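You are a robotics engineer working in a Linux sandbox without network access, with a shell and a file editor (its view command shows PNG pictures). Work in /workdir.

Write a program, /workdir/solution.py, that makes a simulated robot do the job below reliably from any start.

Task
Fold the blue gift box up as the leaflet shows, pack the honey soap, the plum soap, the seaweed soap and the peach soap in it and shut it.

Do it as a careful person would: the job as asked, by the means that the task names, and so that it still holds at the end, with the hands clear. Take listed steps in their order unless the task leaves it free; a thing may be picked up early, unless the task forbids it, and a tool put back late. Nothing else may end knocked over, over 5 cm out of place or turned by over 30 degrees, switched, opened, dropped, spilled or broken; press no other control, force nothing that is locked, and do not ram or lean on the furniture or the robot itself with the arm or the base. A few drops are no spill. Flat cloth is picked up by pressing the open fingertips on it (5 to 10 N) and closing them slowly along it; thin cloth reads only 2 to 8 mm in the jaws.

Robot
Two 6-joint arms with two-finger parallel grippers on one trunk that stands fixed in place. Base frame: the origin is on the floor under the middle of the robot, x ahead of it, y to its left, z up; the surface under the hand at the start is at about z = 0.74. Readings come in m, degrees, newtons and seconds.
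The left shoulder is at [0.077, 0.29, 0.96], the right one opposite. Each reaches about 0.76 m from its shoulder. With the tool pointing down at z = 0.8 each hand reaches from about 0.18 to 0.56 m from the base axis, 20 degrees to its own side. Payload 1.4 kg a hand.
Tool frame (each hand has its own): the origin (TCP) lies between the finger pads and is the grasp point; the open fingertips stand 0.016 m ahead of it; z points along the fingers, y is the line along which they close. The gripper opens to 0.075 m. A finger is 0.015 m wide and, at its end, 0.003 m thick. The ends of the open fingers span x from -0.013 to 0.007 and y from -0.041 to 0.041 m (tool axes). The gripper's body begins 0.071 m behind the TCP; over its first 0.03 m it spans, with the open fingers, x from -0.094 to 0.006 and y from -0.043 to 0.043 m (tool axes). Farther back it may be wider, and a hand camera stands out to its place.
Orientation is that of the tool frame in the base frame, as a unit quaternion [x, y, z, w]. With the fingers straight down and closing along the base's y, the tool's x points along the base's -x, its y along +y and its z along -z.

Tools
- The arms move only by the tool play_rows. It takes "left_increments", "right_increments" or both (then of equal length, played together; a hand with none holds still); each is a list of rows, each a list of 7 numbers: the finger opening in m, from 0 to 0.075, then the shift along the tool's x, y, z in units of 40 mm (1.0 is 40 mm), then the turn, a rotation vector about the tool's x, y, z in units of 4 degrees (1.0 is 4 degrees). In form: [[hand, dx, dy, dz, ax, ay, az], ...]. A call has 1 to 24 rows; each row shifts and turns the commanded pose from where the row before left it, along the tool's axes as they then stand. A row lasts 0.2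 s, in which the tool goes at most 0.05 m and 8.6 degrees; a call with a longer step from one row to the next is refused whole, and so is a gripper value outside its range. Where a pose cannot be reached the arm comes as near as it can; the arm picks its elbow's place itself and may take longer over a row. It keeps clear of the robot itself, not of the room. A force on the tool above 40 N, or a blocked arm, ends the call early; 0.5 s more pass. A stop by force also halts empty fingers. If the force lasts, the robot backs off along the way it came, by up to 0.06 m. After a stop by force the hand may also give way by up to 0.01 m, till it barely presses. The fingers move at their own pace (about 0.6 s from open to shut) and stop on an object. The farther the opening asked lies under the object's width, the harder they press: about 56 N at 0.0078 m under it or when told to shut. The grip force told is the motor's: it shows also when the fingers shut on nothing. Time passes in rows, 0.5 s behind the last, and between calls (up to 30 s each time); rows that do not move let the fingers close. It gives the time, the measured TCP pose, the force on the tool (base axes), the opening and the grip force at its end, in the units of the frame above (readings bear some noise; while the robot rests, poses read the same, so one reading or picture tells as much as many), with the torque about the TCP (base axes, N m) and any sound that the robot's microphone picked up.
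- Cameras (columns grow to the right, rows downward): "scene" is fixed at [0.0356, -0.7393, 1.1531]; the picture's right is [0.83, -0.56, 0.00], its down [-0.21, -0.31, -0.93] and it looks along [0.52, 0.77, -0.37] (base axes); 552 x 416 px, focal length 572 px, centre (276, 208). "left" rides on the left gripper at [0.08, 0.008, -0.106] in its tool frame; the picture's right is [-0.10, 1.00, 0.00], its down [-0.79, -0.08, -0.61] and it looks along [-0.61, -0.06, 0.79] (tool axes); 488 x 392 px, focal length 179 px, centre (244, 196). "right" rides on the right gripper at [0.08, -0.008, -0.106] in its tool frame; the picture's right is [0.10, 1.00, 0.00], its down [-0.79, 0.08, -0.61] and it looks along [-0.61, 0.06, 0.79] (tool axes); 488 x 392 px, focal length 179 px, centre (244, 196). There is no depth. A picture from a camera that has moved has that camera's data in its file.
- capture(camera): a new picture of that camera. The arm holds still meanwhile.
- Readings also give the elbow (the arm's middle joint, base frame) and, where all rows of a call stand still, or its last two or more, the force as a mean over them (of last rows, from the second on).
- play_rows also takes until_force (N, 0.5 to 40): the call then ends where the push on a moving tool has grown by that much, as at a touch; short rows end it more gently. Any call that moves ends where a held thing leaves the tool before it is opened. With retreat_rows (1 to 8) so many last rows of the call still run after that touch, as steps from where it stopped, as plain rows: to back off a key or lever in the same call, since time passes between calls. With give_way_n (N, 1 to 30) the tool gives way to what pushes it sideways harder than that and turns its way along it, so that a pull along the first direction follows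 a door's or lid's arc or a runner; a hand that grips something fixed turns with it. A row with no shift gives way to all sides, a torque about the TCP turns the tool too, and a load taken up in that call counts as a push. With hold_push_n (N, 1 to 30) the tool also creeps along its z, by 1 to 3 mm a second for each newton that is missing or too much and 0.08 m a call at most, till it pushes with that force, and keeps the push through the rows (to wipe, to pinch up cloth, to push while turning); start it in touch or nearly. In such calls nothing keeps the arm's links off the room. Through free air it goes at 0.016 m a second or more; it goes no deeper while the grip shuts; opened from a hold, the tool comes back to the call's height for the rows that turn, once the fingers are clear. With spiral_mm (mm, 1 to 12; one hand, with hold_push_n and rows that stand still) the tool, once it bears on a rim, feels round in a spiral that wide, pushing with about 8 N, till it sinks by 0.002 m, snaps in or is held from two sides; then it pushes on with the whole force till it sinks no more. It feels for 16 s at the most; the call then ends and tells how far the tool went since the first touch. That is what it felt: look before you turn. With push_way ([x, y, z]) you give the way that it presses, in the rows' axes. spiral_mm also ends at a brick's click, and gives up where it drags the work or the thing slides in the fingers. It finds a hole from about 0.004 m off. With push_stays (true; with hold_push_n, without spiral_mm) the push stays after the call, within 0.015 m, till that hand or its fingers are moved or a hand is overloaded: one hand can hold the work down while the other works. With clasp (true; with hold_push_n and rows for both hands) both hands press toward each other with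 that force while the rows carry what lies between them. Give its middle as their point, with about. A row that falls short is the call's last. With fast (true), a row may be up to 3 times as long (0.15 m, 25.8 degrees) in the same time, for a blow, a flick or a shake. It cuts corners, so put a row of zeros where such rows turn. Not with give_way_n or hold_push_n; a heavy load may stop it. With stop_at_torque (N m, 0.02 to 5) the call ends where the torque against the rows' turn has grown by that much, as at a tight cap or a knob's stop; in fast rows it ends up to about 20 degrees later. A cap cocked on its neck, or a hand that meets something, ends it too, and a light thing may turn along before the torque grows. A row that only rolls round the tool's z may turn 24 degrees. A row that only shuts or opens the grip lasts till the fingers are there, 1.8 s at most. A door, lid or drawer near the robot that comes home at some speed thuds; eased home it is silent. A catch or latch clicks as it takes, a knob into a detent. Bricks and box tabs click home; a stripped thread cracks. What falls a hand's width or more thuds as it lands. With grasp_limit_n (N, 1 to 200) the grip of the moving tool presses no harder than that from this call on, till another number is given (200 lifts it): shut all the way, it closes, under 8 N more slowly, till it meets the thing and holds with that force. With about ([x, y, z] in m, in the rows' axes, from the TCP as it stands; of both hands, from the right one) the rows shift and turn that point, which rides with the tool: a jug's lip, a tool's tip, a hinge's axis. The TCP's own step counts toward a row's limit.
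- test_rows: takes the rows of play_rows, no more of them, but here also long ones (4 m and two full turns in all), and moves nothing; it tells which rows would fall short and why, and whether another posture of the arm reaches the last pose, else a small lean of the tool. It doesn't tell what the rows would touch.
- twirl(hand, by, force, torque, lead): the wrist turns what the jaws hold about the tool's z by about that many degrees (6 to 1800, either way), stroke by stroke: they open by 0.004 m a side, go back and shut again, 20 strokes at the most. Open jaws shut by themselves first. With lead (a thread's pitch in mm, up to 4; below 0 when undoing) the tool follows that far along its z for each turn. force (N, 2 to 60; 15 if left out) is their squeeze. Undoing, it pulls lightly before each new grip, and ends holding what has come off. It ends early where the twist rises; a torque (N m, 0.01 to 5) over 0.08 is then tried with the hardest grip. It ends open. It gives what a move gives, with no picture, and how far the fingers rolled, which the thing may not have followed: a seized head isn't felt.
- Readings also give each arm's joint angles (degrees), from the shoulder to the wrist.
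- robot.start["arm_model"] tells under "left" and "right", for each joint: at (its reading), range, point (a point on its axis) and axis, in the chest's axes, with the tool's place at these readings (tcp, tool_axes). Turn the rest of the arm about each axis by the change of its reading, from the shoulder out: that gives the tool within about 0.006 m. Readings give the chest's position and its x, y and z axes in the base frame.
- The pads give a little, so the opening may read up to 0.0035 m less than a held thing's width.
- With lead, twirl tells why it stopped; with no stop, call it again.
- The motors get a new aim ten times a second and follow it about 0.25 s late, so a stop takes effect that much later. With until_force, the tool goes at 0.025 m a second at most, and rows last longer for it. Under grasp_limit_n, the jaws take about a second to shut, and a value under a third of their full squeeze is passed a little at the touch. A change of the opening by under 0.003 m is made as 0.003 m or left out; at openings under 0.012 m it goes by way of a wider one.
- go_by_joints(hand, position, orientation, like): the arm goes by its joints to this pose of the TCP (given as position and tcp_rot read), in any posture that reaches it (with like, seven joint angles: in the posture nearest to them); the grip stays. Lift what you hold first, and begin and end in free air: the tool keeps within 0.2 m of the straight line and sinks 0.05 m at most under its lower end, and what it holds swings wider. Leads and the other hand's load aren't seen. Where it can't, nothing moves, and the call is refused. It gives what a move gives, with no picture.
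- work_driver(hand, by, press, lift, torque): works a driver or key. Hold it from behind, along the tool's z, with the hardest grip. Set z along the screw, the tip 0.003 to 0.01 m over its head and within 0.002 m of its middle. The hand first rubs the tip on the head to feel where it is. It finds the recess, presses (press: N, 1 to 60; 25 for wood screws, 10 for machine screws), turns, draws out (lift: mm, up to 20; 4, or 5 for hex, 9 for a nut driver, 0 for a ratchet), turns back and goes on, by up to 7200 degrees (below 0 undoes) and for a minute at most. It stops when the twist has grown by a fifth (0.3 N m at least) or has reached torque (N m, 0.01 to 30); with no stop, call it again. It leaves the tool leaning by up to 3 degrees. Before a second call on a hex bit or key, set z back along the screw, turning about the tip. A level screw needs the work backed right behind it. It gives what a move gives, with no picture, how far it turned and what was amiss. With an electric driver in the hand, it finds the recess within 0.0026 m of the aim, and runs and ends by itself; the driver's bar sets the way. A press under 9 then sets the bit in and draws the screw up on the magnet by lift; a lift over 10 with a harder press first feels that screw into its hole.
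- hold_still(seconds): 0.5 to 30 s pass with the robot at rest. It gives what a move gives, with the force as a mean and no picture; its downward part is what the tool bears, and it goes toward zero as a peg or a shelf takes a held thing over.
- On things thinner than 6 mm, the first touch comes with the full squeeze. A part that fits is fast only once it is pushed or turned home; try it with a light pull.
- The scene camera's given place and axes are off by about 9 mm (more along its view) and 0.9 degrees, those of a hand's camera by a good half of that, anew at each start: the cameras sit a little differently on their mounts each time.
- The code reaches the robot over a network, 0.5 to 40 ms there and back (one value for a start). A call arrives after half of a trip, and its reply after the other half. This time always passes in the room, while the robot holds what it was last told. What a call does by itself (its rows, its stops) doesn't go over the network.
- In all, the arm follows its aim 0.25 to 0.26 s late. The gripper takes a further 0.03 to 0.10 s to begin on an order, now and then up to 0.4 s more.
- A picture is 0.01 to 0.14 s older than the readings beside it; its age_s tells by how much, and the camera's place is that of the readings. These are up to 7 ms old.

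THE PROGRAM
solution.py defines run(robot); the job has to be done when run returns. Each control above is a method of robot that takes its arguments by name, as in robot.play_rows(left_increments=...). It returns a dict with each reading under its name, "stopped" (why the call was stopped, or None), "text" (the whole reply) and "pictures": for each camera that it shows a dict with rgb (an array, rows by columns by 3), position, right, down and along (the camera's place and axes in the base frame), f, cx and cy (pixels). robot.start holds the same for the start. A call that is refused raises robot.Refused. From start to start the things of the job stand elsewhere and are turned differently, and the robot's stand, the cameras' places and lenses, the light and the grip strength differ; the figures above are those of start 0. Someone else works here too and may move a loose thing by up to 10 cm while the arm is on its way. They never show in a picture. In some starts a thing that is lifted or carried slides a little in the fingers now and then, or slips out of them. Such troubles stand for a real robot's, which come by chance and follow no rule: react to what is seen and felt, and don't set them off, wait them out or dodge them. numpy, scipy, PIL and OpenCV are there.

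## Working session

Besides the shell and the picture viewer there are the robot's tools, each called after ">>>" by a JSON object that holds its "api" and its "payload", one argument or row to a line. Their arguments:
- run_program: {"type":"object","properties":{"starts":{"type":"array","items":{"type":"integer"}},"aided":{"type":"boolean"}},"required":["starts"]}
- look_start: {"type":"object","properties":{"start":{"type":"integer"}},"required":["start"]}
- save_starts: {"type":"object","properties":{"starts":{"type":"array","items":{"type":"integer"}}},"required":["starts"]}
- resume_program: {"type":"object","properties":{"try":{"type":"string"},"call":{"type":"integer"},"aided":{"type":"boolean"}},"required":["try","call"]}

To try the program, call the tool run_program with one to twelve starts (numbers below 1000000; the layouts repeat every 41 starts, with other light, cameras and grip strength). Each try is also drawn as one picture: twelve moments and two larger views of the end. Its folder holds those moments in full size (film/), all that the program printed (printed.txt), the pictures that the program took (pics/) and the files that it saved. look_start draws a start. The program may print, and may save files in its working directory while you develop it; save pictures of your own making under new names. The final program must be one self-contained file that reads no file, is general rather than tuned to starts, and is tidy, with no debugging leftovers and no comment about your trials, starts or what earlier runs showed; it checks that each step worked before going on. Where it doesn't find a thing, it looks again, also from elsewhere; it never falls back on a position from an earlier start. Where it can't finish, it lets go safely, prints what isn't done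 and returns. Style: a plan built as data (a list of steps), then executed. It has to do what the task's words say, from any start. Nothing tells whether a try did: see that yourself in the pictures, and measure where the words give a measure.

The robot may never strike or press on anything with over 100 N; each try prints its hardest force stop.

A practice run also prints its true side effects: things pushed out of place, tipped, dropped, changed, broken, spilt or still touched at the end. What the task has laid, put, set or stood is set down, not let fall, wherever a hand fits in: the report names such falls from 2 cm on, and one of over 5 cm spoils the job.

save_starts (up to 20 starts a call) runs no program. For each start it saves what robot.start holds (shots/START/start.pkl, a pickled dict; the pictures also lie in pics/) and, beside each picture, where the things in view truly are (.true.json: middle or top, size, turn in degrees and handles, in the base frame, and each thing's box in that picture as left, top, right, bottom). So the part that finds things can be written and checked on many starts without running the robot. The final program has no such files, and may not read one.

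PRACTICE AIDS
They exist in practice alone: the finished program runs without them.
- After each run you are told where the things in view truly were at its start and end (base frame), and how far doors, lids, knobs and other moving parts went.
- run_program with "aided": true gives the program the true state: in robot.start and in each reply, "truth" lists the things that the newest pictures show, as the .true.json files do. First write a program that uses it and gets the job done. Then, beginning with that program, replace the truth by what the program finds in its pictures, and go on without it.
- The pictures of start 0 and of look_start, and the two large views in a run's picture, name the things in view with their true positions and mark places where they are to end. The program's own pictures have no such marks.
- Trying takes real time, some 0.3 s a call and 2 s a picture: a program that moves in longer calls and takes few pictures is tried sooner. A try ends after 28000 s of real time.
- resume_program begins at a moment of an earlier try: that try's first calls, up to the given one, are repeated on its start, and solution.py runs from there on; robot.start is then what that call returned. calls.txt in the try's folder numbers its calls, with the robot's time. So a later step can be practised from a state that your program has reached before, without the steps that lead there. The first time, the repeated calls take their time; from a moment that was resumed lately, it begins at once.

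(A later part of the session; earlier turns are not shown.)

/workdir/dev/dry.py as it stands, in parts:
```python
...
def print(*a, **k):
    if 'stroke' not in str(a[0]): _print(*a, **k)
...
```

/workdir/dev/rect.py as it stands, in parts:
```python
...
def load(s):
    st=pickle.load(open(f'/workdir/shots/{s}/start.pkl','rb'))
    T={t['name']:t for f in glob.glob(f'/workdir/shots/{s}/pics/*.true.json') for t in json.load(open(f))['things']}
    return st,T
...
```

```bash
cd /workdir; cat dev/steps.py; cat dev/devtail.py; cat dev/mk.py
```

```text
def lean(out=0, forward=0, yaw=0):
    """A left hand's turn: its body leans outward, its tip points forward, its slanted flank is turned inward."""
    return ry(-forward) @ rx(-out) @ rz(-yaw) @ DOWN


FORWARD, INWARD, UP = vec(1, 0, 0), vec(0, -1, 0), vec(0, 0, 1)


class Job:
    def __init__(self, robot):
        self.rig = Rig(robot)
        self.origin, self.axes, self.folds = vec(0, 0, 0), np.eye(3), {}

    def way(self, hand, p, R, grip=0.0, at=TIP, push=(0, 0, 0)):
        """A waypoint in the box's frame, given as for the left hand and mirrored for the right."""
        M = np.eye(3) if hand == 'left' else MIRROR
        return Way(self.origin + self.axes @ M @ p, self.axes @ M @ R @ M, grip, M @ at, self.axes @ M @ push)

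    def local(self, p):
        return (p - self.origin) @ self.axes

    def move(self, hand, ways, **options):
        self.rig.move({hand: ways}, **options)

    def locate(self, tag='', cams=('scene',), keep=False, **expected):
        self.folds.update({k.replace('_', ' '): v for k, v in expected.items()})
        if self.rig.robot.T is None: return
        angles(self, tag, cams)
        for k, t in self.rig.robot.T.items():
            if 'now' in t: self.folds[k.replace(' wall top', ' top').replace(' wall', '').replace('lid wing', 'wing').replace('lid tuck', 'tuck')] = t['now']
        if keep: return
        b = self.rig.robot.T['box']
        self.origin, self.axes = vec(*b['centre'][:2], BOARD), rz(b['yaw'] + 90)


def press(job, hand, p, R, force=18, side=(0, 0)):
    spot = job.way(hand, (*p, CARD), R)
    job.move(hand, [spot.but(0.07 * UP - 0.04 * spot.R[:, 2]), spot.but(0.015 * UP)])
    job.move(hand, [spot, job.way(hand, (*p, CARD), R, push=(*side, -force))], step=0.005)


def back_off(job, hand, by=0.07, up=0.03):
    now = job.rig.way[hand].but(push=(0, 0, 0))
    job.move(hand, [now, now.but(up * UP - by * now.R[:, 2])], newton=6)


def bear(job, hand, force):
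    job.move(hand, job.rig.way[hand].but(push=-force * UP), newton=5)


def park(job, hand):
    job.move(hand, job.way(hand, (-0.06, 0.23, 0.13), lean(20, 10, 30)))


def swing(job, hand, crease, inward, angle, radius, R, along=0.0, across=0.0, grip=0.0, at=TIP, normal=UP):
    """The waypoint at a flap's face, pushing toward its crease (along) and onto its face (across)."""
    radial = -cos(angle) * inward + sin(angle) * normal
    tangent = sin(angle) * inward + cos(angle) * normal
    return job.way(hand, crease + radius * radial, R, grip, at, across * tangent - along * radial)


def stroke_edge(job, hand, crease, inward, radius, back, stages):
    """Presses the fingertips on a flap's edge and draws it up. Tells how many stages the edge stayed with them."""
    rig, R = job.rig, lean(back, 20)
    at = min((vec(x, y, 0.016) for x in (-0.003, 0.007) for y in (-0.003, 0.003)), key=lambda c: R @ c @ (UP - 0.5 * inward))

    def flat(gap, z, forward=0, down=0):
        return job.way(hand, crease - (radius + gap) * inward + z * UP, R, 0, at, forward * inward - down * UP)

    def overshoot():
        way = rig.way[hand]
        return (rig.point(hand) - way.p) @ (job.way(hand, crease, R).p - way.p) / radius

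    job.move(hand, [flat(0.025, 0.035), flat(0.015, 0.012)])
    job.move(hand, [flat(0.015, 0, 0, 5), flat(-0.01, -0.003, 1, 5), flat(0, 0, stages[0][0][1], 5)], step=0.006, newton=2)
    most, angle, held = overshoot() + 0.009, 0, 0
    out = [round(overshoot() * 1000)]
    for stage in stages:
        job.move(hand, [swing(job, hand, crease, inward, a, radius, R, force, 1, at=at) for a, force in stage], newton=2)
        angle = stage[-1][0]
        out.append(round(overshoot() * 1000))
        if overshoot() > most:
            break
        held += 1
    print('   stroke', back, out, held)
    job.move(hand, [swing(job, hand, crease, inward, a, radius + d, R, at=at) for a, d in ((angle, 0.008), (max(angle - 15, 15), 0.03))], newton=4)
    return held


def pry(job, hand, flap, crease, radius):
    """Lifts a flat flap by friction on its edge, far enough to stay ajar."""
    lift = [[(a, 8) for a in range(2, 21, 2)], [(a, 8) for a in range(23, 45, 3)]]
    widen = [[(a, min(6, 8 - a / 10)) for a in range(3, 70, 4)]]
    for back in (-5, -1, 3, -8, 8, -3, 12, 1) * 2:
        if stroke_edge(job, hand, crease, INWARD, radius, back, lift):
            job.locate('lift', (hand,))
            stroke_edge(job, hand, crease, INWARD, radius, 18, widen)
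            job.locate('widen', (hand,), **{flap: 25})
            if job.folds[flap] > 17:
                return
    raise Trouble('a flap would not lift')


def drag(job):
    if job.rig.robot.T is None: return
    job.locate()
    if job.origin[0] < 0.385: return
    ways = {h: job.way(h, (0.02, 0.075, CARD), lean(22)) for h in HANDS}
    shift = vec(0.37 - 0.02 - job.origin[0], 0, 0)
    job.rig.move({h: [w.but(0.06 * UP), w.but(0.015 * UP)] for h, w in ways.items()})
    job.rig.move({h: [w, w.but(push=(0, 0, -5))] for h, w in ways.items()}, step=0.005)
    job.rig.move({h: [w.but(shift, push=(-2.5, 0, -5)), w.but(shift, push=(0, 0, -3)), w.but(shift + 0.06 * UP)] for h, w in ways.items()}, step=0.01)
    job.locate()


def pry_side(job, hand):
    park(job, hand)
    press(job, OTHER[hand], (0.0, 0.0), lean(38, 0, 30), 20, side=(0, -4))
    pry(job, hand, hand + ' inner', vec(0, 0.1606, 0), 0.06)
    back_off(job, OTHER[hand])
    park(job, OTHER[hand])


def pry_wing(job):
    job.move('right', job.way('right', (0.12, 0.2, 0.1), lean(0, 20)))
    press(job, 'left', (0.18, 0.03), lean(38, 20, 20), 20, side=(0, -4))
    pry(job, 'right', 'right wing', vec(0.188, 0.0878, 0), 0.048)
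    back_off(job, 'left')


def raise_back(job):
    hand, crease = 'right', vec(DEPTH, 0.078, 0)
    press(job, 'left', (-0.01, 0.06), lean(38, 5, 30))
    R = lean(50, 10, 0)
    job.move(hand, [job.way(hand, p, R) for p in ((0.155, 0.175, 0.05), (0.155, 0.16, 0.015))])
    ways = [job.way(hand, (0.155, y, 0.008), R, push=(0, -f, 0)) for y, f in ((0.145, 0), (0.1, 2))]
    ways += [swing(job, hand, vec(DEPTH, y, 0), -FORWARD, a, r, lean(52, 10 - a / 6), 0, 1.5) for a, r, y in ((15, 0.098, 0.09), (30, 0.09, 0.078), (60, 0.078, 0.078), (90, 0.078, 0.078))]
    job.move(hand, ways, step=0.01)
    show(job, hand); job.locate(90)
    job.move(hand, [swing(job, hand, vec(DEPTH, y, 0), -FORWARD, a, r, lean(52, 10 - a / 6)) for a, r, y in ((60, 0.078, 0.085), (30, 0.085, 0.09), (12, 0.09, 0.1), (15, 0.09, 0.18))]
             + [job.way(hand, (0.1, 0.21, 0.1), lean(30, 10))], step=0.02)
    job.locate('rel', back=24)


def tip_back(job):
    hand = 'left'
    back_off(job, hand, 0.05)
    R = lean(22, 12, 10)
    job.move(hand, [job.way(hand, (0.1, 0.05, 0.1), R), job.way(hand, (0.125, 0.03, 0.07), R)])
    job.folds['back'] = 0
    job.move(hand, [swing(job, hand, vec(DEPTH, 0.03, 0), -FORWARD, a, 0.075, R) for a in (35, 15, 2)] + [job.way(hand, (0.131, 0.03, CARD), R, push=(0, 0, -14))], step=0.008)
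    job.locate('tipped', keep=True)


def pinch_front(job):
    hand = 'right'
    def hold(tilt, angle, grip, back=0.0, down=0):
        crease = vec(DEPTH - 2 * DEPTH * cos(tilt), 0.066, 2 * DEPTH * sin(tilt))
        return job.way(hand, crease + (0.04 + back) * vec(-cos(angle), 0, sin(angle)), lean(20, 90 - angle, 90), grip, vec(0, 0, 0), -down * UP)
    job.move(hand, [job.way(hand, (-0.08, 0.15, 0.15), lean(20, 20, 60), 0.07), hold(25, 62, 0.07, 0.055), hold(25, 52, 0.07, 0.02), hold(25, 52, 0.07)], step=0.02)
    job.locate('at', ('scene', 'right'), keep=True)
    job.move(hand, [hold(25, 52, 0)] * 4)
    show(job, hand); job.locate('shut', keep=True)
    back_off(job, 'left', 0.05, 0.08)
    job.move(hand, [hold(12, 70, 0), hold(0, 92, 0, down=3), hold(0, 55, 0, down=3)], step=0.008, turn=5)
    show(job, hand); job.locate('up', keep=True)
    press(job, 'left', (-0.03, 0.07), lean(30, 20, 90), 20)
    job.move(hand, [hold(0, 55, 0.03)] * 3 + [hold(0, 60, 0.03, 0.07), job.way(hand, (-0.02, 0.2, 0.13), lean(25, 10, 45))])
    job.locate('done', front=45)


def flatten_back(job):
    hand = 'right'
    R = lean(50, 5)
    job.move(hand, [job.way(hand, p, R) for p in ((0.11, 0.2, 0.09), (0.135, 0.17, 0.015), (0.135, 0.13, 0.012))])
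    def arc(points, across, along=0, step=0.012):
        job.move(hand, [swing(job, hand, vec(DEPTH, 0.072, 0), -FORWARD, a, r, lean(50, np.interp(a, (10, 70), (5, -6))), along, across) for a, r in points], step=step)
        show(job, hand)
    arc(((20, 0.08), (40, 0.078), (60, 0.076), (80, 0.07), (95, 0.06), (110, 0.052), (125, 0.048), (140, 0.046)), 3); job.locate(140)
    arc([(a, 0.05) for a in (125, 110)], 0); job.locate(110)
    bear(job, 'left', 2); job.locate('light')
    arc([(a, 0.055) for a in range(95, 49, -15)], 0); job.locate('rel')
    job.move(hand, job.way(hand, (0.1, 0.2, 0.07), lean(50, 0)))
    back_off(job, 'left', 0.06, 0.03); job.locate('gone', back=70, lid=-12)


def hold_base(job, hand):
    job.locate()
    park(job, OTHER[hand])
    press(job, hand, (0.04, 0.064), lean(33, 5, 90), 20)


def let_go(job, hand):
    back_off(job, hand, 0.04, 0.07)


def fold_front(job):
    hand = 'right'
    crease = vec(-DEPTH, 0.05, 0)
    def edge(a):
        return job.way(hand, crease + 0.06 * vec(-cos(a), 0, sin(a)) + vec(-0.003, 0, -0.014), lean(27, 13, 90), push=(1.5, 0, 0))
    def face(a, f):
        return swing(job, hand, crease, FORWARD, a, 0.048, lean(27, np.interp(a, (90, 130), (13, 8)), 90), 0, f)
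    job.move(hand, [job.way(hand, p, lean(27, 13, 90)) for p in ((-0.11, 0.1, 0.1), (-0.128, 0.05, 0.07), (-0.125, 0.05, 0.018))])
    job.folds['front'] = 0
    job.move(hand, [edge(a) for a in (35, 55, 70)] + [face(a, 3) for a in (85, 100, 115, 130)] + [face(145, 6), face(160, 14)], step=0.012); show(job, hand); job.locate(160)
    job.move(hand, face(172, 24), step=0.012); show(job, hand); job.locate(172)
    job.move(hand, [face(a, 0) for a in (150, 130, 115)], step=0.012, newton=5); job.locate(115)
    bear(job, 'left', 3)
    job.move(hand, [face(a, 0) for a in range(100, 69, -15)], step=0.012); job.locate('rel', front=90, left_front_ear=-39, right_front_ear=-39)
    bear(job, 'left', 20)
    job.move(hand, [job.way(hand, p, lean(27, 13, 90)) for p in ((-0.085, 0.05, 0.05), (-0.1, 0.09, 0.09))])


def wall_axes(wall, angle):
    """A long wall's crease, the way up it, and its inward normal."""
    s = 1 if wall == 'back' else -1
    return s * DEPTH * FORWARD, s * cos(angle) * FORWARD + sin(angle) * UP, -s * sin(angle) * FORWARD + cos(angle) * UP


def on_front(job, hand, angle, grip=0.0, back=0.0, force=0):
    crease, up, _ = wall_axes('front', angle)
    R = lean(42, 90 - angle, 90)
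    return job.way(hand, crease - 0.054 * INWARD + 0.044 * up - back * R[:, 2], R, grip, vec(0, 0, 0), -force * up)


def hold_front(job, hand):
    job.locate()
    angle = job.folds['front']
    job.move(hand, [on_front(job, hand, angle, 0.035, back) for back in (0.09, 0.05)])
    job.move(hand, on_front(job, hand, angle, 0.035), step=0.012)
    job.move(hand, [on_front(job, hand, angle)] * 6 + [on_front(job, hand, angle, force=8)], grasp_limit_n=15)
    show(job, hand)


def release(job, hand, by=0.06):
    now = job.rig.way[hand].but(push=(0, 0, 0))
    job.move(hand, [now] + [now.but(grip=0.025)] * 2, newton=6)
    back_off(job, hand, by, 0.02)


EAR_LEANS = {'front': ((30, 90, 170), (32, 32, 30), (23, 10, -6), (90, 90, 90)),
             'back': ((0, 60, 120, 170), (51, 48, 30, 28), (-3, 17, 25, 30), (0, 10, 30, 35))}


def fold_ear(job, hand, wall):
    holder = OTHER[hand]
    job.locate()
    rest, (knots, *turns) = job.folds[wall], EAR_LEANS[wall]

    def slant(a):
        return np.interp(a, (-30, -8), (89, 77)) if wall == 'front' else np.interp(a, (100, 176), (rest, 42))

    def at(a, force=0):
        crease, up, normal = wall_axes(wall, slant(a))
        crease = crease - 0.0935 * INWARD + np.interp(a, (-50, 0), (0.034, 0.026)) * up
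        radius = 0.031 / cos(a) if a < 30 else 0.036
        return swing(job, hand, crease, INWARD, a, radius, lean(*(np.interp(a, knots, t) for t in turns)), 0, force, normal=normal)

    first = -58 if wall == 'front' else -27
    start = at(first)
    above = 0.055 * UP if wall == 'front' else -0.05 * start.R[:, 2]
    job.move(hand, [start.but(above + 0.02 * UP), start.but(above), start])
    job.folds[hand + ' ' + wall + ' ear'] = 91
    sweep = [a for a in (-45, -30, -19, -8, *range(15, 136, 20)) if a > first]
    ways = {hand: [at(a, 1) for a in sweep]}
    if wall == 'front':
        ways[holder] = [on_front(job, holder, slant(a), force=8) for a in sweep]
    job.rig.move(ways, step=0.01); show(job, hand); job.locate(135, keep=True)
    job.move(hand, [at(a, 1.4) for a in (150, 165, 176)], step=0.01); show(job, hand); job.locate(176, ('scene', hand), keep=True)
    job.move(hand, [at(a) for a in range(150, 74, -15)], step=0.015)
    back_off(job, hand, 0.06, 0.05)
    if wall == 'front':
        job.move(holder, on_front(job, holder, 90, force=8), turn=5)
    job.locate('rel', ('scene', hand), front=89, back=rest if wall == 'front' else 43)


def lid_hinge(wall):
    return vec(DEPTH + WALL * cos(wall), 0, WALL * sin(wall))


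def hold_ear(job, hand):
    job.locate()
    rest = job.folds['back']

    def at(wall, grip=0.0, back=0.0, push=(0, 0, 0), out=0):
        crease, up, normal = wall_axes('back', wall)
        R = lean(out, wall - rest - 3 + 250 * back)
        return job.way(hand, crease - 0.0935 * INWARD + 0.04 * up + 0.034 * normal - back * R[:, 2], R, grip, vec(0, 0, 0), push)

    job.move(hand, [at(rest, 0.035, back) for back in (0.08, 0.045)])
    job.move(hand, at(rest, 0.035), step=0.012)
    job.move(hand, [at(rest)] * 6, grasp_limit_n=45); show(job, hand); job.locate('pinched', ('scene', hand), keep=True)
    job.move(hand, [at(a, push=(-1, 0, -2)) for a in np.linspace(rest, 92, 6)] + [at(92, push=(-1, 0, -13), out=-3)], step=0.008, turn=5)
    show(job, hand); job.locate('upright', ('scene', hand), back=90)


def flatten_wing(job, hand):
    job.locate()
    rest = 90 + job.folds['lid']

    def at(a, lid, force=0):
        slope, normal = vec(cos(lid), 0, sin(lid)), vec(-sin(lid), 0, cos(lid))
        return swing(job, hand, lid_hinge(90) - 0.0878 * INWARD + 0.064 * slope, INWARD, a, 0.032, lean(np.interp(a, (-50, 0), (42, 35)), np.interp(a, (-50, 0), (35, 25)), 60), 0, -force, normal=normal)

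    wing = job.folds[hand + ' wing']
    start = at(wing + 45, rest)
    job.move(hand, [start.but(-0.05 * start.R[:, 2] + 0.02 * UP), start])
    job.move(hand, [at(wing, rest), at(0, rest - 8, 0.5), at(-25, rest - 16, 0.5), at(-48, rest - 24, 0.5)], step=0.01); show(job, hand); job.locate('pushed', ('scene', hand), keep=True)
    job.move(hand, [at(-20, rest - 12), at(20, rest)], step=0.015)
    job.move(hand, job.way(hand, (0.01, 0.2, 0.13), lean(45, 15, 20)))
    job.locate('rel', ('scene', hand), **{hand + ' wing': -15})


def roll_side(job, hand):
    job.locate()
    crease, R = vec(-0.012, WIDTH, 0), lean(52, 10)
    job.move(hand, [job.way(hand, p, R) for p in ((-0.012, 0.24, 0.09), (-0.012, 0.24, 0.02), (-0.012, 0.235, 0.009))], step=0.02)
    job.move(hand, [job.way(hand, (-0.012, y, 0.008), R, push=(0, -1.5, 0)) for y in (0.19, 0.15)]
             + [swing(job, hand, crease, INWARD, a, 0.044, lean(np.interp(a, (20, 80), (52, 70)), 10 + a / 6), 0, 1.3) for a in (15, 35, 55, 75, 86)], step=0.012)
    show(job, hand); job.locate('up', ('scene', hand), keep=True)

    def jaws(fold, low, part=1.0):
        y, z = 0.004 + 0.042 * sin(fold), 0.062 + 0.042 * cos(fold) - low
        grip = part * math.hypot(y, z)
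        return job.way(hand, (-0.012, WIDTH + 0.002, low), lean(math.degrees(math.atan2(z, y)), 25), grip, vec(0.002, grip / 2, 0.016), np.interp(fold, (90, 150), (1, 0)) * INWARD)

    job.move(hand, [jaws(28, 0.044, part) for part in np.linspace(0.1, 1, 8)])
    show(job, hand); job.locate('open', ('scene', hand), keep=True)
    for part in (range(32, 69, 4), range(72, 101, 4), range(104, 141, 4), range(144, 169, 4)):
        job.move(hand, [jaws(a, np.interp(a, (50, 160), (0.044, 0.022))) for a in part])
        show(job, hand); job.locate(part[-1], ('scene', hand), keep=True)
    job.move(hand, [job.way(hand, (-0.012, WIDTH - 0.003, 0.022), lean(0, 25))] * 8, grasp_limit_n=20)
    show(job, hand); job.locate('shut', ('scene', hand), keep=True)
    job.folds.update({hand + ' outer': 90, hand + ' top': 90, hand + ' inner': 90})


def test_release(job, hand):
    def w(z, out=0, grip=0.0, push=(0, 0, 0)):
        return job.way(hand, (-0.012, WIDTH - 0.003, z), lean(out, 25), grip, push=push)
    def go(tag, ways, **k):
        job.move(hand, ways, **k); show(job, hand); job.locate(tag, ('scene', hand), keep=True)
    go('open', [w(0.022, grip=0.012)] * 3 + [w(0.04, grip=0.012)], step=0.008)
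    go('grip14', [w(0.04)] * 7, grasp_limit_n=14)
    for f in (20, 28, 35):
        go('slide', [w(0.04, push=(0, 0, -f))] * 2)
    go('open', [w(0.04)] + [w(0.04, grip=0.012)] * 3, newton=6)
    go('again', [w(0.02, grip=0.012)] + [w(0.02)] * 7, grasp_limit_n=14)
    go('back', [w(0.022, grip=0.03)] * 3)
    back_off(job, hand, 0.08)
    job.locate('away', ('scene', hand), keep=True)
    crease = vec(-0.0, WIDTH, 0)
    job.move(hand, [job.way(hand, p, lean(60, 15)) for p in ((0, 0.19, 0.12), (0, 0.175, 0.03))] + [swing(job, hand, crease, INWARD, a, 0.05, lean(60, 15), 0, 1.3) for a in (35, 55, 75, 88)], step=0.012)
    show(job, hand); job.locate('up', ('scene', hand), keep=True)
    def over(y, z, out, push=(0, 0, 0), grip=0.0):
        return job.way(hand, (0, y, z), lean(out, 15), grip, vec(0.002, -grip / 2, 0.016), push)
    go('span', [job.way(hand, (0, WIDTH + 0.002, 0.045), lean(62, 15), g, vec(0.002, g / 2, 0.016), INWARD) for g in (0.02, 0.035, 0.045)])
    go('on', [over(WIDTH - 0.022, 0.064, 62, (0, -1, 0), 0.045), over(WIDTH - 0.02, 0.056, 62, (0, -2, -6), 0.045)])
    for f in (15, 25, 34):
        go('ridge', [over(WIDTH - 0.02, 0.056, 62, (0, -3, -f), 0.045)] * 2)
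    go('off', [over(WIDTH - 0.02, 0.058, 62, (0, -1, 0), 0.045)] * 2, newton=6)
    back_off(job, hand, 0.08)
    job.locate('away', ('scene', hand), keep=True)


PLAN = [('drag', drag), ('pry right', pry_side, 'right'), ('pry left', pry_side, 'left'), ('pry wing', pry_wing),
        ('raise back', raise_back), ('tip back', tip_back), ('pinch front', pinch_front), ('flatten back', flatten_back),
        ('hold', hold_base, 'left'), ('fold front', fold_front), ('go', let_go, 'left'), ('hold', hold_front, 'left'),
        ('ear', fold_ear, 'right', 'front'), ('ear', fold_ear, 'right', 'back'), ('hold', hold_front, 'right'), ('go', release, 'left'), ('ear', fold_ear, 'left', 'front'), ('ear', fold_ear, 'left', 'back'),
        ('hold ear', hold_ear, 'left'), ('go', release, 'right'), ('wing', flatten_wing, 'right'),
        ('roll', roll_side, 'right'), ('release', test_release, 'right')]

# ---------------------------------------------------------------- development only
import builtins, pickle, base64, traceback
np.set_printoptions(precision=4, suppress=True, linewidth=200)
_LOG = open('log.txt', 'w')
def print(*a, **k): builtins.print(*a, file=_LOG, flush=True)
class Proxy:
    def __init__(s, r, n): s._r = r; s.n = n; s.start = r.start; s.Refused = r.Refused; s.T = {}; s.note(r.start)
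    def note(s, rep):
        for t in rep.get('truth', []) or []: s.T[t['name'].replace('blue gift ', '').replace('box ', '')] = t
        for l in rep['text'].split('\n'):
            if not l.startswith(('t:', 'left_', 'right_', 'chest', 'taken', 'left joints allow', 'right joints allow', 'every row')): print('   NOTE', s.n, l[:150])
    def __getattr__(s, k):
        def call(**a):
            rep = getattr(s._r, k)(**a); s.n += 1; s.note(rep); return rep
        return call
def show(job, h, tag=''):
    g = job.rig; w = g.way[h]
    print(' t%.0f' % g.last['t'], tag, h[0], (job.local(w.p) * 1000).round(), 'err', ((g.point(h) - w.p) * 1000).round(), 'F', g.push(h).round(1), 'g%.1f' % (g.opening(h) * 1000))
def angles(job, tag='', cams=('scene',)):
    for c in cams: job.rig.robot.capture(camera=c)
    T = job.rig.robot.T; short = lambda k: ''.join(w[0] for w in k.split())
    print('  #%d' % job.rig.robot.n, tag, ' '.join('%s=%.0f' % (short(k), t['now']) for k, t in sorted(T.items()) if 'now' in t and abs(t['now']) > 1), T['box']['centre'], T['box']['yaw'], T['box']['tilt'] or '')
def plain(o):
    if isinstance(o, Way): return ('Way', plain(vars(o)))
    if isinstance(o, dict): return {k: plain(v) for k, v in o.items()}
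    if isinstance(o, np.ndarray): return ('arr', o.tolist())
    if isinstance(o, (list, tuple)): return (type(o).__name__, [plain(v) for v in o])
    if isinstance(o, np.generic): return o.item()
    return o
def unplain(o):
    if isinstance(o, dict): return {k: unplain(v) for k, v in o.items()}
    if isinstance(o, tuple): return Way(**unplain(o[1])) if o[0] == 'Way' else np.array(o[1]) if o[0] == 'arr' else {'list': list, 'tuple': tuple}[o[0]](unplain(v) for v in o[1])
    return o
def run(robot):
    st = unplain(pickle.loads(base64.b64decode(STATE))) if STATE else None
    r = Proxy(robot, st['n'] if st else 0)
    if st: r.start = {**st['last'], 'arm_model': st['model'], 'pictures': {}}; r.T = st['T']
    job = Job(r); g = job.rig; states = {}; first = 0
    if st: g.told, g.way, g.q = st['rig']; vars(job).update(st['job']); first = st['k']
    for k, (name, action, *args) in enumerate(PLAN):
        if k < first: continue
        if k >= STOP: break
        keep = {a: b for a, b in g.last.items() if a not in ('pictures', 'truth', 'arm_model')}
        states[k] = plain(dict(n=r.n, k=k, last=keep, model=r.start['arm_model'], T=r.T, rig=(g.told, g.way, g.q), job={a: b for a, b in vars(job).items() if a not in ('rig', 'shots')}))
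        pickle.dump(states, open('states.pkl', 'wb'))
        print('STEP', k, name, '#%d' % r.n)
        try: action(job, *args)
        except Exception as e:
            print('FAILED', repr(e)); print(''.join(traceback.format_exc().splitlines(True)[1:-1]) if not isinstance(e, Trouble) else [(f.name, f.line[:70]) for f in traceback.extract_tb(e.__traceback__)[1:-1]][:2]); angles(job, 'end', ('scene', 'left', 'right')); return
    else: k += 1
    keep = {a: b for a, b in g.last.items() if a not in ('pictures', 'truth', 'arm_model')}
    states[k] = plain(dict(n=r.n, k=k, last=keep, model=r.start['arm_model'], T=r.T, rig=(g.told, g.way, g.q), job={a: b for a, b in vars(job).items() if a not in ('rig', 'shots')}))
    pickle.dump(states, open('states.pkl', 'wb'))
"""mk.py [try step] [stop=N]: builds the development solution.py"""
import sys, glob, pickle, base64, os
a = [x for x in sys.argv[1:] if '=' not in x]; kw = dict(x.split('=') for x in sys.argv[1:] if '=' in x)
state = ''
if a:
    d = sorted(glob.glob('/workdir/runs/*'))[-1] if a[0] == 'last' else sorted(glob.glob('/workdir/runs/%s*' % a[0]))[0]
    st = pickle.load(open(d + '/states.pkl', 'rb'))[int(a[1])]; state = base64.b64encode(pickle.dumps(st)).decode()
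    print('resume', os.path.basename(d), 'call', st['n'])
parts = kw.get('parts', 'core,model,steps').split(',')
src = '\n'.join(open('/workdir/dev/%s.py' % p).read() for p in parts + ['devtail']) + '\nSTATE = %r\nSTOP = %s\n' % (state, kw.get('stop', 99))
compile(src, 's', 'exec'); open('/workdir/solution.py', 'w').write(src)
```

```bash
cd /workdir; python3 - <<'E'
import json,glob
t=json.load(open(glob.glob('shots/23/pics/*scene*.true.json')[0]))
for x in (t if isinstance(t,list) else t.get('things',t)):
    print(x)
E
ls runs | tail -5; ls runs/053_start23; cat runs/053_start23/log.txt | tail -60
```

```text
{'name': 'blue gift box', 'centre': [0.444, -0.01, 0.75], 'size': [0.191, 0.112, 0.002], 'yaw': -90.0, 'tilt': 0, 'foot_top_z': [0.749, 0.751], 'box': [225, 239, 311, 280]}
{'name': 'honey soap', 'centre': [0.576, 0.369, 0.758], 'size': [0.054, 0.036, 0.018], 'yaw': -109.0, 'tilt': 0, 'foot_top_z': [0.749, 0.767], 'box': [232, 194, 248, 206]}
{'name': 'blue gift box inside', 'top': [0.448, -0.01, 0.751], 'size': [0.152, 0.086], 'yaw': -90.0}
{'name': 'plum soap', 'centre': [0.37, -0.324, 0.758], 'size': [0.054, 0.036, 0.018], 'yaw': -51.0, 'tilt': 0, 'foot_top_z': [0.749, 0.767], 'box': [304, 314, 340, 338]}
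{'name': 'seaweed soap', 'centre': [0.493, 0.327, 0.758], 'size': [0.054, 0.036, 0.018], 'yaw': 129.0, 'tilt': 0, 'foot_top_z': [0.749, 0.767], 'box': [209, 203, 232, 215]}
{'name': 'peach soap', 'centre': [0.5, -0.272, 0.758], 'size': [0.054, 0.036, 0.018], 'yaw': 41.0, 'tilt': 0, 'foot_top_z': [0.749, 0.767], 'box': [350, 284, 374, 307]}
{'name': 'blue gift box right front ear', 'centre': [0.36, -0.128, 0.75], 'handles': [[0.364, -0.147, 0.75]], 'moves': 'turns', 'axis': [-1.0, 0.0, 0.0], 'pivot': [0.358, -0.103, 0.75], 'now': -0.0, 'shut_open': [90.0, 0.0], 'box': [241, 280, 277, 295]}
{'name': 'blue gift box front wall', 'centre': [0.358, -0.01, 0.75], 'moves': 'turns', 'axis': [0.0, 1.0, 0.0], 'pivot': [0.388, -0.01, 0.75], 'now': 0.0, 'shut_open': [90.0, 0.0], 'box': [202, 249, 266, 287]}
{'name': 'blue gift box right outer wall', 'centre': [0.444, -0.136, 0.75], 'moves': 'turns', 'axis': [-1.0, 0.0, 0.0], 'pivot': [0.444, -0.106, 0.75], 'now': 0.0, 'shut_open': [90.0, 0.0], 'box': [267, 267, 329, 292]}
{'name': 'blue gift box right wall top', 'centre': [0.444, -0.168, 0.75], 'moves': 'turns', 'axis': [-1.0, 0.0, 0.0], 'pivot': [0.444, -0.166, 0.75], 'now': -0.0, 'shut_open': [90.0, 0.0], 'box': [283, 278, 329, 292]}
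{'name': 'blue gift box left front ear', 'centre': [0.36, 0.108, 0.75], 'handles': [[0.363, 0.127, 0.75]], 'moves': 'turns', 'axis': [1.0, 0.0, 0.0], 'pivot': [0.357, 0.083, 0.75], 'now': -0.0, 'shut_open': [90.0, 0.0], 'box': [198, 242, 224, 254]}
{'name': 'blue gift box right inner wall', 'centre': [0.444, -0.2, 0.75], 'handles': [[0.444, -0.222, 0.75]], 'moves': 'turns', 'axis': [-1.0, 0.0, 0.0], 'pivot': [0.444, -0.171, 0.75], 'now': -0.0, 'shut_open': [90.0, 0.0], 'box': [285, 279, 346, 304]}
{'name': 'blue gift box left outer wall', 'centre': [0.444, 0.116, 0.75], 'moves': 'turns', 'axis': [1.0, 0.0, 0.0], 'pivot': [0.444, 0.086, 0.75], 'now': 0.0, 'shut_open': [90.0, 0.0], 'box': [213, 231, 267, 249]}
{'name': 'blue gift box right back ear', 'centre': [0.528, -0.128, 0.75], 'handles': [[0.525, -0.147, 0.75]], 'moves': 'turns', 'axis': [-1.0, 0.0, 0.0], 'pivot': [0.531, -0.103, 0.75], 'now': 0.0, 'shut_open': [90.0, 0.0], 'box': [312, 261, 342, 276]}
{'name': 'blue gift box back wall', 'centre': [0.53, -0.01, 0.75], 'moves': 'turns', 'axis': [0.0, -1.0, 0.0], 'pivot': [0.5, -0.01, 0.75], 'now': -0.0, 'shut_open': [90.0, 0.0], 'box': [268, 234, 334, 267]}
{'name': 'gift box work board', 'centre': [0.528, -0.01, 0.744], 'size': [0.84, 0.45, 0.009], 'yaw': -90.0, 'tilt': 0, 'foot_top_z': [0.74, 0.749], 'box': [166, 189, 519, 379]}
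049_start23
050_start23
051_start23
052_start23
053_start23
calls.txt
film
film.png
log.txt
pics
printed.txt
solution.py
states.pkl
STEP 22 release #252
 t399  r [-12. -93.  40.] err [ 1.  6. -2.] F [-0.9 -1.4  2.5] g11.8
  #255 open bw=91 fw=88 lbe=90 lfe=91 liw=24 l=-8 rbe=90 rfe=90 riw=128 rlw=-11 row=90 rwt=43 [0.389, -0.014, 0.75] -92.0 
 t402  r [-12. -93.  40.] err [ 1.  5. -1.] F [-0.6 -1.1  1.9] g5.6
  #258 grip14 bw=91 fw=88 lbe=90 lfe=91 liw=24 l=-8 rbe=90 rfe=90 riw=126 rlw=-11 row=90 rwt=53 [0.389, -0.015, 0.75] -92.0 
 t404  r [-12. -93.  40.] err [-3.  4. -5.] F [ -0.8  -1.  -16.9] g5.6
  #261 slide bw=91 fw=88 lbe=90 lfe=91 liw=24 l=-8 rbe=90 rfe=90 riw=125 rlw=-11 row=90 rwt=54 [0.389, -0.015, 0.75] -91.0 
 t406  r [-12. -93.  40.] err [ -6.   2. -10.] F [ -1.9  -1.4 -21.6] g5.9
  #264 slide bw=91 fw=88 lbe=90 lfe=91 liw=24 l=-8 rbe=90 rfe=90 riw=125 rlw=-11 row=90 rwt=55 [0.389, -0.015, 0.75] -91.0 
 t407  r [-12. -93.  40.] err [-10.   2. -22.] F [ -4.8  -2.7 -20.2] g5.9
  #267 slide bw=91 fw=88 lbe=90 lfe=91 liw=24 l=-8 rbe=90 rfe=90 riw=124 rlw=-11 row=90 rwt=55 [0.389, -0.015, 0.75] -92.0 
 t410  r [-12. -93.  40.] err [-1.  2. -4.] F [-1.2 -1.1  3.4] g11.8
  #270 open bw=91 fw=88 lbe=89 lfe=91 liw=24 l=-8 rbe=90 rfe=90 riw=124 rlw=-11 row=90 rwt=45 [0.388, -0.02, 0.75] -91.0 
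 t413  r [-12. -93.  20.] err [ 3. -0.  5.] F [ 0.8  0.5 -3. ] g5.9
  #273 again bw=91 fw=88 lbe=89 lfe=91 liw=24 l=-8 rbe=90 rfe=90 riw=126 rlw=-11 row=90 rwt=53 [0.388, -0.02, 0.75] -91.0 
 t414  r [-12. -93.  22.] err [3. 1. 3.] F [ 0.3  0.1 -1.7] g30.0
  #276 back bw=91 fw=88 lbe=89 lfe=91 liw=24 l=-8 rbe=90 rfe=90 riw=118 rlw=-11 row=90 rwt=45 [0.388, -0.02, 0.75] -91.0 
  #279 away bw=91 fw=88 lbe=89 lfe=91 liw=24 l=-8 rbe=90 rfe=90 riw=74 rlw=-11 row=90 rwt=30 [0.388, -0.02, 0.75] -91.0 
 t422  r [ -0. -98.  50.] err [ 3. -4.  0.] F [-0.1  3.2 -0.9] g0.0
  #283 up bw=92 fw=88 lbe=90 lfe=91 liw=24 l=-8 rbe=90 rfe=90 riw=74 rlw=-11 row=90 rwt=30 [0.387, -0.02, 0.75] -92.0 
 t423  r [  0. -98.  45.] err [  4. -11.  -8.] F [-0.1  4.7  0.2] g44.4
  #286 span bw=92 fw=88 lbe=97 lfe=91 liw=24 l=-8 rbe=90 rfe=91 riw=71 rlw=-35 row=90 rwt=32 [0.38, -0.007, 0.75] -97.0 
 t425  r [  0. -76.  56.] err [-4. -7. 13.] F [  3.   11.7 -11. ] g45.1
  #289 on bw=92 fw=88 lbe=97 lfe=91 liw=24 l=-8 rbe=90 rfe=107 riw=50 rlw=-33 row=91 rwt=54 [0.381, -0.005, 0.75] -97.0 
 t426  r [  0. -76.  56.] err [-4. -7. 11.] F [  2.5  11.7 -19.3] g45.9
  #292 ridge bw=92 fw=88 lbe=97 lfe=91 liw=24 l=-8 rbe=90 rfe=109 riw=44 rlw=-34 row=91 rwt=61 [0.381, -0.005, 0.75] -97.0 
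 t428  r [  0. -76.  56.] err [-3. -8.  8.] F [  2.   11.6 -28.7] g46.2
  #295 ridge bw=92 fw=88 lbe=97 lfe=91 liw=24 l=-8 rbe=90 rfe=103 riw=40 rlw=-34 row=91 rwt=65 [0.381, -0.005, 0.75] -97.0 
   NOTE 296 stops so far: 1
   NOTE 296 stopped in row 4 (right hand): the arm was blocked; the commanded pose is now the measured one
FAILED Trouble('a move ended early: stopped in row 4 (right hand): the arm was blocked; the commanded pose is now the measured one')
[('test_release', "go('ridge', [over(WIDTH - 0.02, 0.056, 62, (0, -3, -f), 0.045)] * 2)"), ('go', "job.move(hand, ways, **k); show(job, hand); job.locate(tag, ('scene', ")]
  #299 end bw=92 fw=88 lbe=99 lfe=91 liw=24 l=-8 rbe=90 rfe=90 riw=68 rlw=-32 row=66 rwt=36 [0.385, -0.003, 0.752] -98.0 1
```

```bash
cd /workdir; for d in runs/0[2-4]*; do f=$d/log.txt; [ -f $f ] && { n=$(grep -c -E "(r|l)wt=" $f); [ $n -gt 0 ] && { echo "== $d"; grep -E "(r|l)wt=" $f | sed -E 's/\[.*//' | grep -oE "(lift|widen)? .*" | awk '{o=""; for(i=1;i<=NF;i++) if($i ~ /^(lift|widen|[rl](iw|wt|ow)=)/) o=o" "$i; print o}' | uniq | head -6 | tr '\n' ';'; echo; }; }; done 2>/dev/null | head -60; grep -h NOTE runs/*/log.txt | sed -E 's/NOTE [0-9]+//' | sed -E 's/[0-9.]+/N/g' | sort | uniq -c | sort -rn | head -20
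```

```text
== runs/030_start18
 riw=22 rwt=3; liw=27 riw=22 rwt=3;
== runs/031_start18
 riw=4 rwt=-2; liw=31 riw=4 rwt=-2;
== runs/031_start23
 liw=38 lwt=1;
== runs/032_start18
 lift rwt=-1; widen riw=7 rwt=8; lift riw=10 rwt=11; widen riw=9 rwt=10; lift riw=13 rwt=12; widen riw=12 rwt=12;
== runs/032_start23
 lift riw=21 rwt=2; widen riw=20 rwt=1; lift liw=10 riw=20 rwt=1; widen liw=16 riw=20 rwt=1; lift liw=24 riw=20 rwt=1; widen liw=24 riw=20 rwt=1;
== runs/033_start23
 liw=24 riw=20 rwt=1; liw=24 lwt=2 riw=20;
== runs/034_start23
 liw=24 riw=20 rwt=1; riw=20 rwt=1; liw=9 riw=20 rwt=1; liw=9 riw=41 row=2 rwt=12; liw=9 riw=38 row=2 rwt=12; liw=9 riw=44 row=2 rwt=10;
== runs/035_start23
 liw=24 lwt=1 riw=20; liw=24 low=2 lwt=1 riw=20; liw=24 low=4 lwt=2 riw=20; liw=24 low=4 lwt=3 riw=20; liw=24 low=4 lwt=2 riw=20; liw=24 low=2 lwt=2 riw=20;
== runs/036_start23
 liw=24 low=5 lwt=1 riw=20;
== runs/037_start23
 liw=24 low=4 lwt=5 riw=20; liw=24 low=3 lwt=2 riw=20; liw=24 low=2 lwt=2 riw=20; riw=20 rwt=1;
== runs/038_start23
 liw=24 riw=20 rwt=1; liw=24 riw=21 row=90 rwt=3; liw=24 riw=25 row=108 rwt=5; liw=24 riw=34 row=124 rwt=9; liw=24 riw=41 row=138 rwt=13; liw=24 riw=22 row=144 rwt=3;
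== runs/039_start23
 liw=24 riw=20 rwt=1; liw=24 riw=20 rwt=3; liw=24 riw=21 row=86 rwt=2; liw=24 riw=27 row=97 rwt=6; liw=24 riw=44 row=106 rwt=11; liw=24 riw=54 row=114 rwt=11;
== runs/040_start23
 liw=24 riw=20 rwt=1;
== runs/041_start23
 liw=24 riw=20 rwt=1;
== runs/042_start23
 liw=24 riw=20 rwt=1;
== runs/043_start23
 liw=24 riw=20 rwt=1; liw=24 riw=20 row=2 rwt=1; liw=24 riw=20 rwt=1; liw=24 low=5 riw=21 row=58 rwt=2; liw=24 low=6 riw=16 row=91 rwt=6; liw=24 low=6 riw=18 row=91 rwt=8;
== runs/044_start23
 liw=24 riw=20 rwt=1; liw=24 riw=20 row=1 rwt=1; liw=24 riw=20 rwt=1; liw=24 riw=34 row=3 rwt=18; liw=24 riw=21 row=99 rwt=12; liw=24 riw=30 row=113 rwt=18;
== runs/045_start23
 liw=24 riw=20 rwt=1;
== runs/046_start23
 liw=24 riw=20 rwt=1; liw=24 riw=20 row=1 rwt=1; liw=24 riw=20 rwt=1;
== runs/047_start23
 liw=24 riw=20 rwt=1;
== runs/048_start23
 liw=24 riw=20 rwt=1; liw=24 low=2 riw=20 rwt=1; liw=49 low=2 lwt=14 riw=20 rwt=1; liw=49 low=2 lwt=13 riw=20 rwt=1; liw=52 low=2 lwt=13 riw=20 rwt=1; liw=53 low=2 lwt=12 riw=20 row=-1 rwt=1;
== runs/049_start23
 liw=24 riw=20 rwt=1;
     11    NOTE right hand out of reach, approached as far as the arm can: row N (row N: the arm would meet the robot's body; short by N m and N degrees)
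      8     the left forearm leant on something, up to N N
      6    NOTE right hand out of reach, approached as far as the arm can: row N (row N: joint N at its end (N is at the shoulder); short by N m and N degrees)
      4    NOTE right hand out of reach, approached as far as the arm can: row N (row N: the arm would meet the other arm; short by N m and N degrees)
      4     stops so far: N, the hardest at N N
      4     right hand out of reach, approached as far as the arm can: row N (row N: the arm would meet the robot's body; short by N m and N degrees)
      3     stopped in row N (right hand): the force on the tool passed its limit at N N (the readings are from after the stop); the commanded pose is now the me
      2    NOTE left hand out of reach, approached as far as the arm can: row N (row N: the arm would meet the other arm; short by N m and N degrees)
      2     the right forearm leant on something, up to N N
      2     stopped in row N (right hand): the held thing left the tool; the commanded pose is now the measured one
      1     stops so far: N
      1     stopped in row N (right hand): the arm was blocked; the commanded pose is now the measured one
      1     stopped in row N (left hand): the force on the tool passed its limit at N N (the readings are from after the stop); the commanded pose is now the me
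      1     left hand out of reach, approached as far as the arm can: row N (row N: the arm would meet the robot's body; short by N m and N degrees)
```

```bash
cd /workdir; sed -n 1,200p runs/051_start23/log.txt | cut -c1-170 | tail -32; cat runs/052_start23/log.txt | cut -c1-170
```

```text
STEP 20 wing #220
  #221  bw=92 fw=88 lbe=88 lfe=91 liw=24 l=-8 rbe=89 rfe=90 riw=20 rlw=58 rwt=1 [0.391, -0.017, 0.75] -91.0 
 t373  r [ 110. -109.  102.] err [0. 0. 2.] F [ 0.8  0.9 -0.8] g0.0
  #225 pushed bw=92 fw=88 lbe=89 lfe=91 liw=24 l=-12 rbe=89 rfe=90 riw=20 rlw=-70 rwt=1 [0.391, -0.017, 0.75] -91.0 
  #229 rel bw=92 fw=88 lbe=89 lfe=91 liw=24 l=-8 rbe=89 rfe=90 riw=20 rlw=-11 rwt=1 [0.391, -0.017, 0.75] -91.0 
STEP 21 roll #229
  #230  bw=92 fw=88 lbe=89 lfe=91 liw=24 l=-8 rbe=89 rfe=90 riw=20 rlw=-11 rwt=1 [0.391, -0.017, 0.75] -91.0 
 t383  r [-12. -99.  44.] err [ 4. -1.  1.] F [-0.1  2.4 -0.2] g0.0
  #234 up bw=92 fw=88 lbe=89 lfe=91 liw=24 l=-8 rbe=90 rfe=90 riw=21 rlw=-11 row=89 rwt=3 [0.391, -0.017, 0.75] -91.0 
 t386  r [-12. -98.  44.] err [ 6. -2. -1.] F [-0.8  1.2  0.6] g59.6
  #237 open bw=92 fw=88 lbe=89 lfe=91 liw=24 l=-8 rbe=90 rfe=90 riw=36 rlw=-11 row=90 rwt=11 [0.389, -0.012, 0.75] -92.0 
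 t388  r [-12. -98.  40.] err [-0.  4.  3.] F [ 0.4  0.4 -1.2] g56.6
  #240 68 bw=92 fw=88 lbe=89 lfe=91 liw=24 l=-8 rbe=90 rfe=90 riw=64 rlw=-11 row=90 rwt=21 [0.389, -0.012, 0.75] -92.0 
 t390  r [-12. -98.  34.] err [ 5. 10.  9.] F [ 0.5 -0.3 -2.5] g50.7
  #243 100 bw=92 fw=88 lbe=89 lfe=91 liw=24 l=-8 rbe=90 rfe=90 riw=83 rlw=-11 row=90 rwt=20 [0.389, -0.012, 0.75] -92.0 
 t393  r [-12. -98.  26.] err [6. 9. 7.] F [ 0.8 -0.8 -2.7] g30.7
  #246 140 bw=92 fw=88 lbe=91 lfe=91 liw=24 l=-8 rbe=92 rfe=92 riw=120 rlw=-11 row=90 rwt=20 [0.389, -0.012, 0.75] -92.0 
 t395  r [-12. -98.  22.] err [4. 9. 6.] F [ 0.9 -1.4 -2.8] g12.9
  #249 168 bw=92 fw=88 lbe=91 lfe=91 liw=24 l=-8 rbe=90 rfe=90 riw=133 rlw=-11 row=90 rwt=36 [0.389, -0.012, 0.75] -92.0 
 t398  r [-12. -93.  22.] err [5. 7. 6.] F [ 0.7 -0.5 -2.5] g5.6
  #252 shut bw=92 fw=88 lbe=91 lfe=91 liw=24 l=-8 rbe=90 rfe=90 riw=127 rlw=-11 row=90 rwt=53 [0.389, -0.012, 0.75] -92.0 
STEP 22 release #252
 t399  r [-12. -93.  22.] err [3. 5. 5.] F [ 0.5 -0.3 -2.1] g29.6
  #255 released bw=92 fw=88 lbe=91 lfe=91 liw=24 l=-8 rbe=90 rfe=90 riw=124 rlw=-11 row=90 rwt=42 [0.389, -0.012, 0.75] -92.0 
  #258 away bw=92 fw=88 lbe=91 lfe=91 liw=24 l=-8 rbe=90 rfe=90 riw=73 rlw=-11 row=52 rwt=24 [0.389, -0.013, 0.75] -92.0 
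STEP 22 release #252
 t399  r [-12. -93.  22.] err [5. 7. 6.] F [ 0.6 -0.5 -2.4] g5.2
  #255 grip56 bw=92 fw=88 lbe=91 lfe=91 liw=24 l=-8 rbe=90 rfe=90 riw=127 rlw=-11 row=90 rwt=53 [0.389, -0.012, 0.75] -92.0 
 t401  r [-12. -93.  22.] err [2. 6. 3.] F [  0.5  -0.5 -16.3] g5.2
  #258 down15 bw=91 fw=88 lbe=91 lfe=91 liw=24 l=-8 rbe=90 rfe=90 riw=127 rlw=-11 row=90 rwt=53 [0.389, -0.012, 0.75] -92.0 
 t403  r [-12. -93.  22.] err [-5.  2. -4.] F [ 0.3 -0.9  1.8] g14.1
  #261 open bw=91 fw=88 lbe=90 lfe=91 liw=24 l=-8 rbe=90 rfe=90 riw=126 rlw=-11 row=90 rwt=49 [0.388, -0.017, 0.75] -91.0 
 t405  r [-12. -93.  22.] err [-5.  2. -4.] F [ 0.2 -0.9  1.8] g5.9
  #264 grip10 bw=91 fw=88 lbe=90 lfe=91 liw=24 l=-8 rbe=90 rfe=90 riw=125 rlw=-11 row=90 rwt=54 [0.388, -0.017, 0.75] -91.0 
 t408  r [-12. -93.  12.] err [-10.   1. -10.] F [ -1.   -1.3 -16.7] g6.3
  #267 slide bw=91 fw=88 lbe=90 lfe=91 liw=24 l=-8 rbe=90 rfe=90 riw=124 rlw=-11 row=90 rwt=55 [0.388, -0.017, 0.75] -91.0 
 t410  r [-12. -93.  12.] err [-2.  2. -2.] F [ 0.2 -0.7  0.9] g14.4
  #270 open bw=91 fw=88 lbe=90 lfe=91 liw=24 l=-8 rbe=90 rfe=90 riw=124 rlw=-11 row=90 rwt=52 [0.388, -0.018, 0.75] -91.0 
 t412  r [-12. -93.   8.] err [-2.  3.  2.] F [ 1.3 -0.4 -2.2] g5.6
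  #273 grip low bw=91 fw=88 lbe=90 lfe=91 liw=24 l=-8 rbe=90 rfe=90 riw=126 rlw=-11 row=90 rwt=53 [0.388, -0.018, 0.75] -91.0 
 t414  r [-12. -93.   8.] err [-0.  3.  2.] F [ 0.8 -0.5 -1.5] g13.7
  #276 open bw=91 fw=88 lbe=90 lfe=91 liw=24 l=-8 rbe=90 rfe=90 riw=124 rlw=-11 row=90 rwt=51 [0.388, -0.018, 0.75] -91.0 
 t416  r [-22. -90.  20.] err [-2. -0.  1.] F [ 0.3 -0.3 -0.4] g16.3
  #279 tilt bw=91 fw=88 lbe=88 lfe=91 liw=24 l=-8 rbe=90 rfe=90 riw=126 rlw=-11 row=90 rwt=54 [0.391, -0.02, 0.75] -89.0 
 t417  r [-22. -90.  20.] err [-2.  2. -0.] F [ 0.4  1.6 -9.9] g16.3
  #282 tilt press bw=91 fw=88 lbe=88 lfe=91 liw=24 l=-8 rbe=90 rfe=90 riw=125 rlw=-11 row=90 rwt=55 [0.391, -0.02, 0.75] -89.0 
 t419  r [-22. -90.  20.] err [-3.  2. -5.] F [  0.1   3.6 -17.8] g16.6
  #285 tilt press bw=91 fw=88 lbe=88 lfe=91 liw=24 l=-8 rbe=90 rfe=90 riw=125 rlw=-11 row=90 rwt=55 [0.391, -0.02, 0.75] -89.0 
 t422  r [-12. -93.  22.] err [-1.  3. -0.] F [ 0.3 -0.6  0.3] g30.3
  #288 back bw=91 fw=88 lbe=89 lfe=91 liw=24 l=-8 rbe=90 rfe=90 riw=120 rlw=-11 row=90 rwt=44 [0.389, -0.019, 0.75] -91.0 
  #291 away bw=91 fw=88 lbe=89 lfe=91 liw=24 l=-8 rbe=90 rfe=90 riw=73 rlw=-11 row=90 rwt=31 [0.39, -0.019, 0.75] -91.0 
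```

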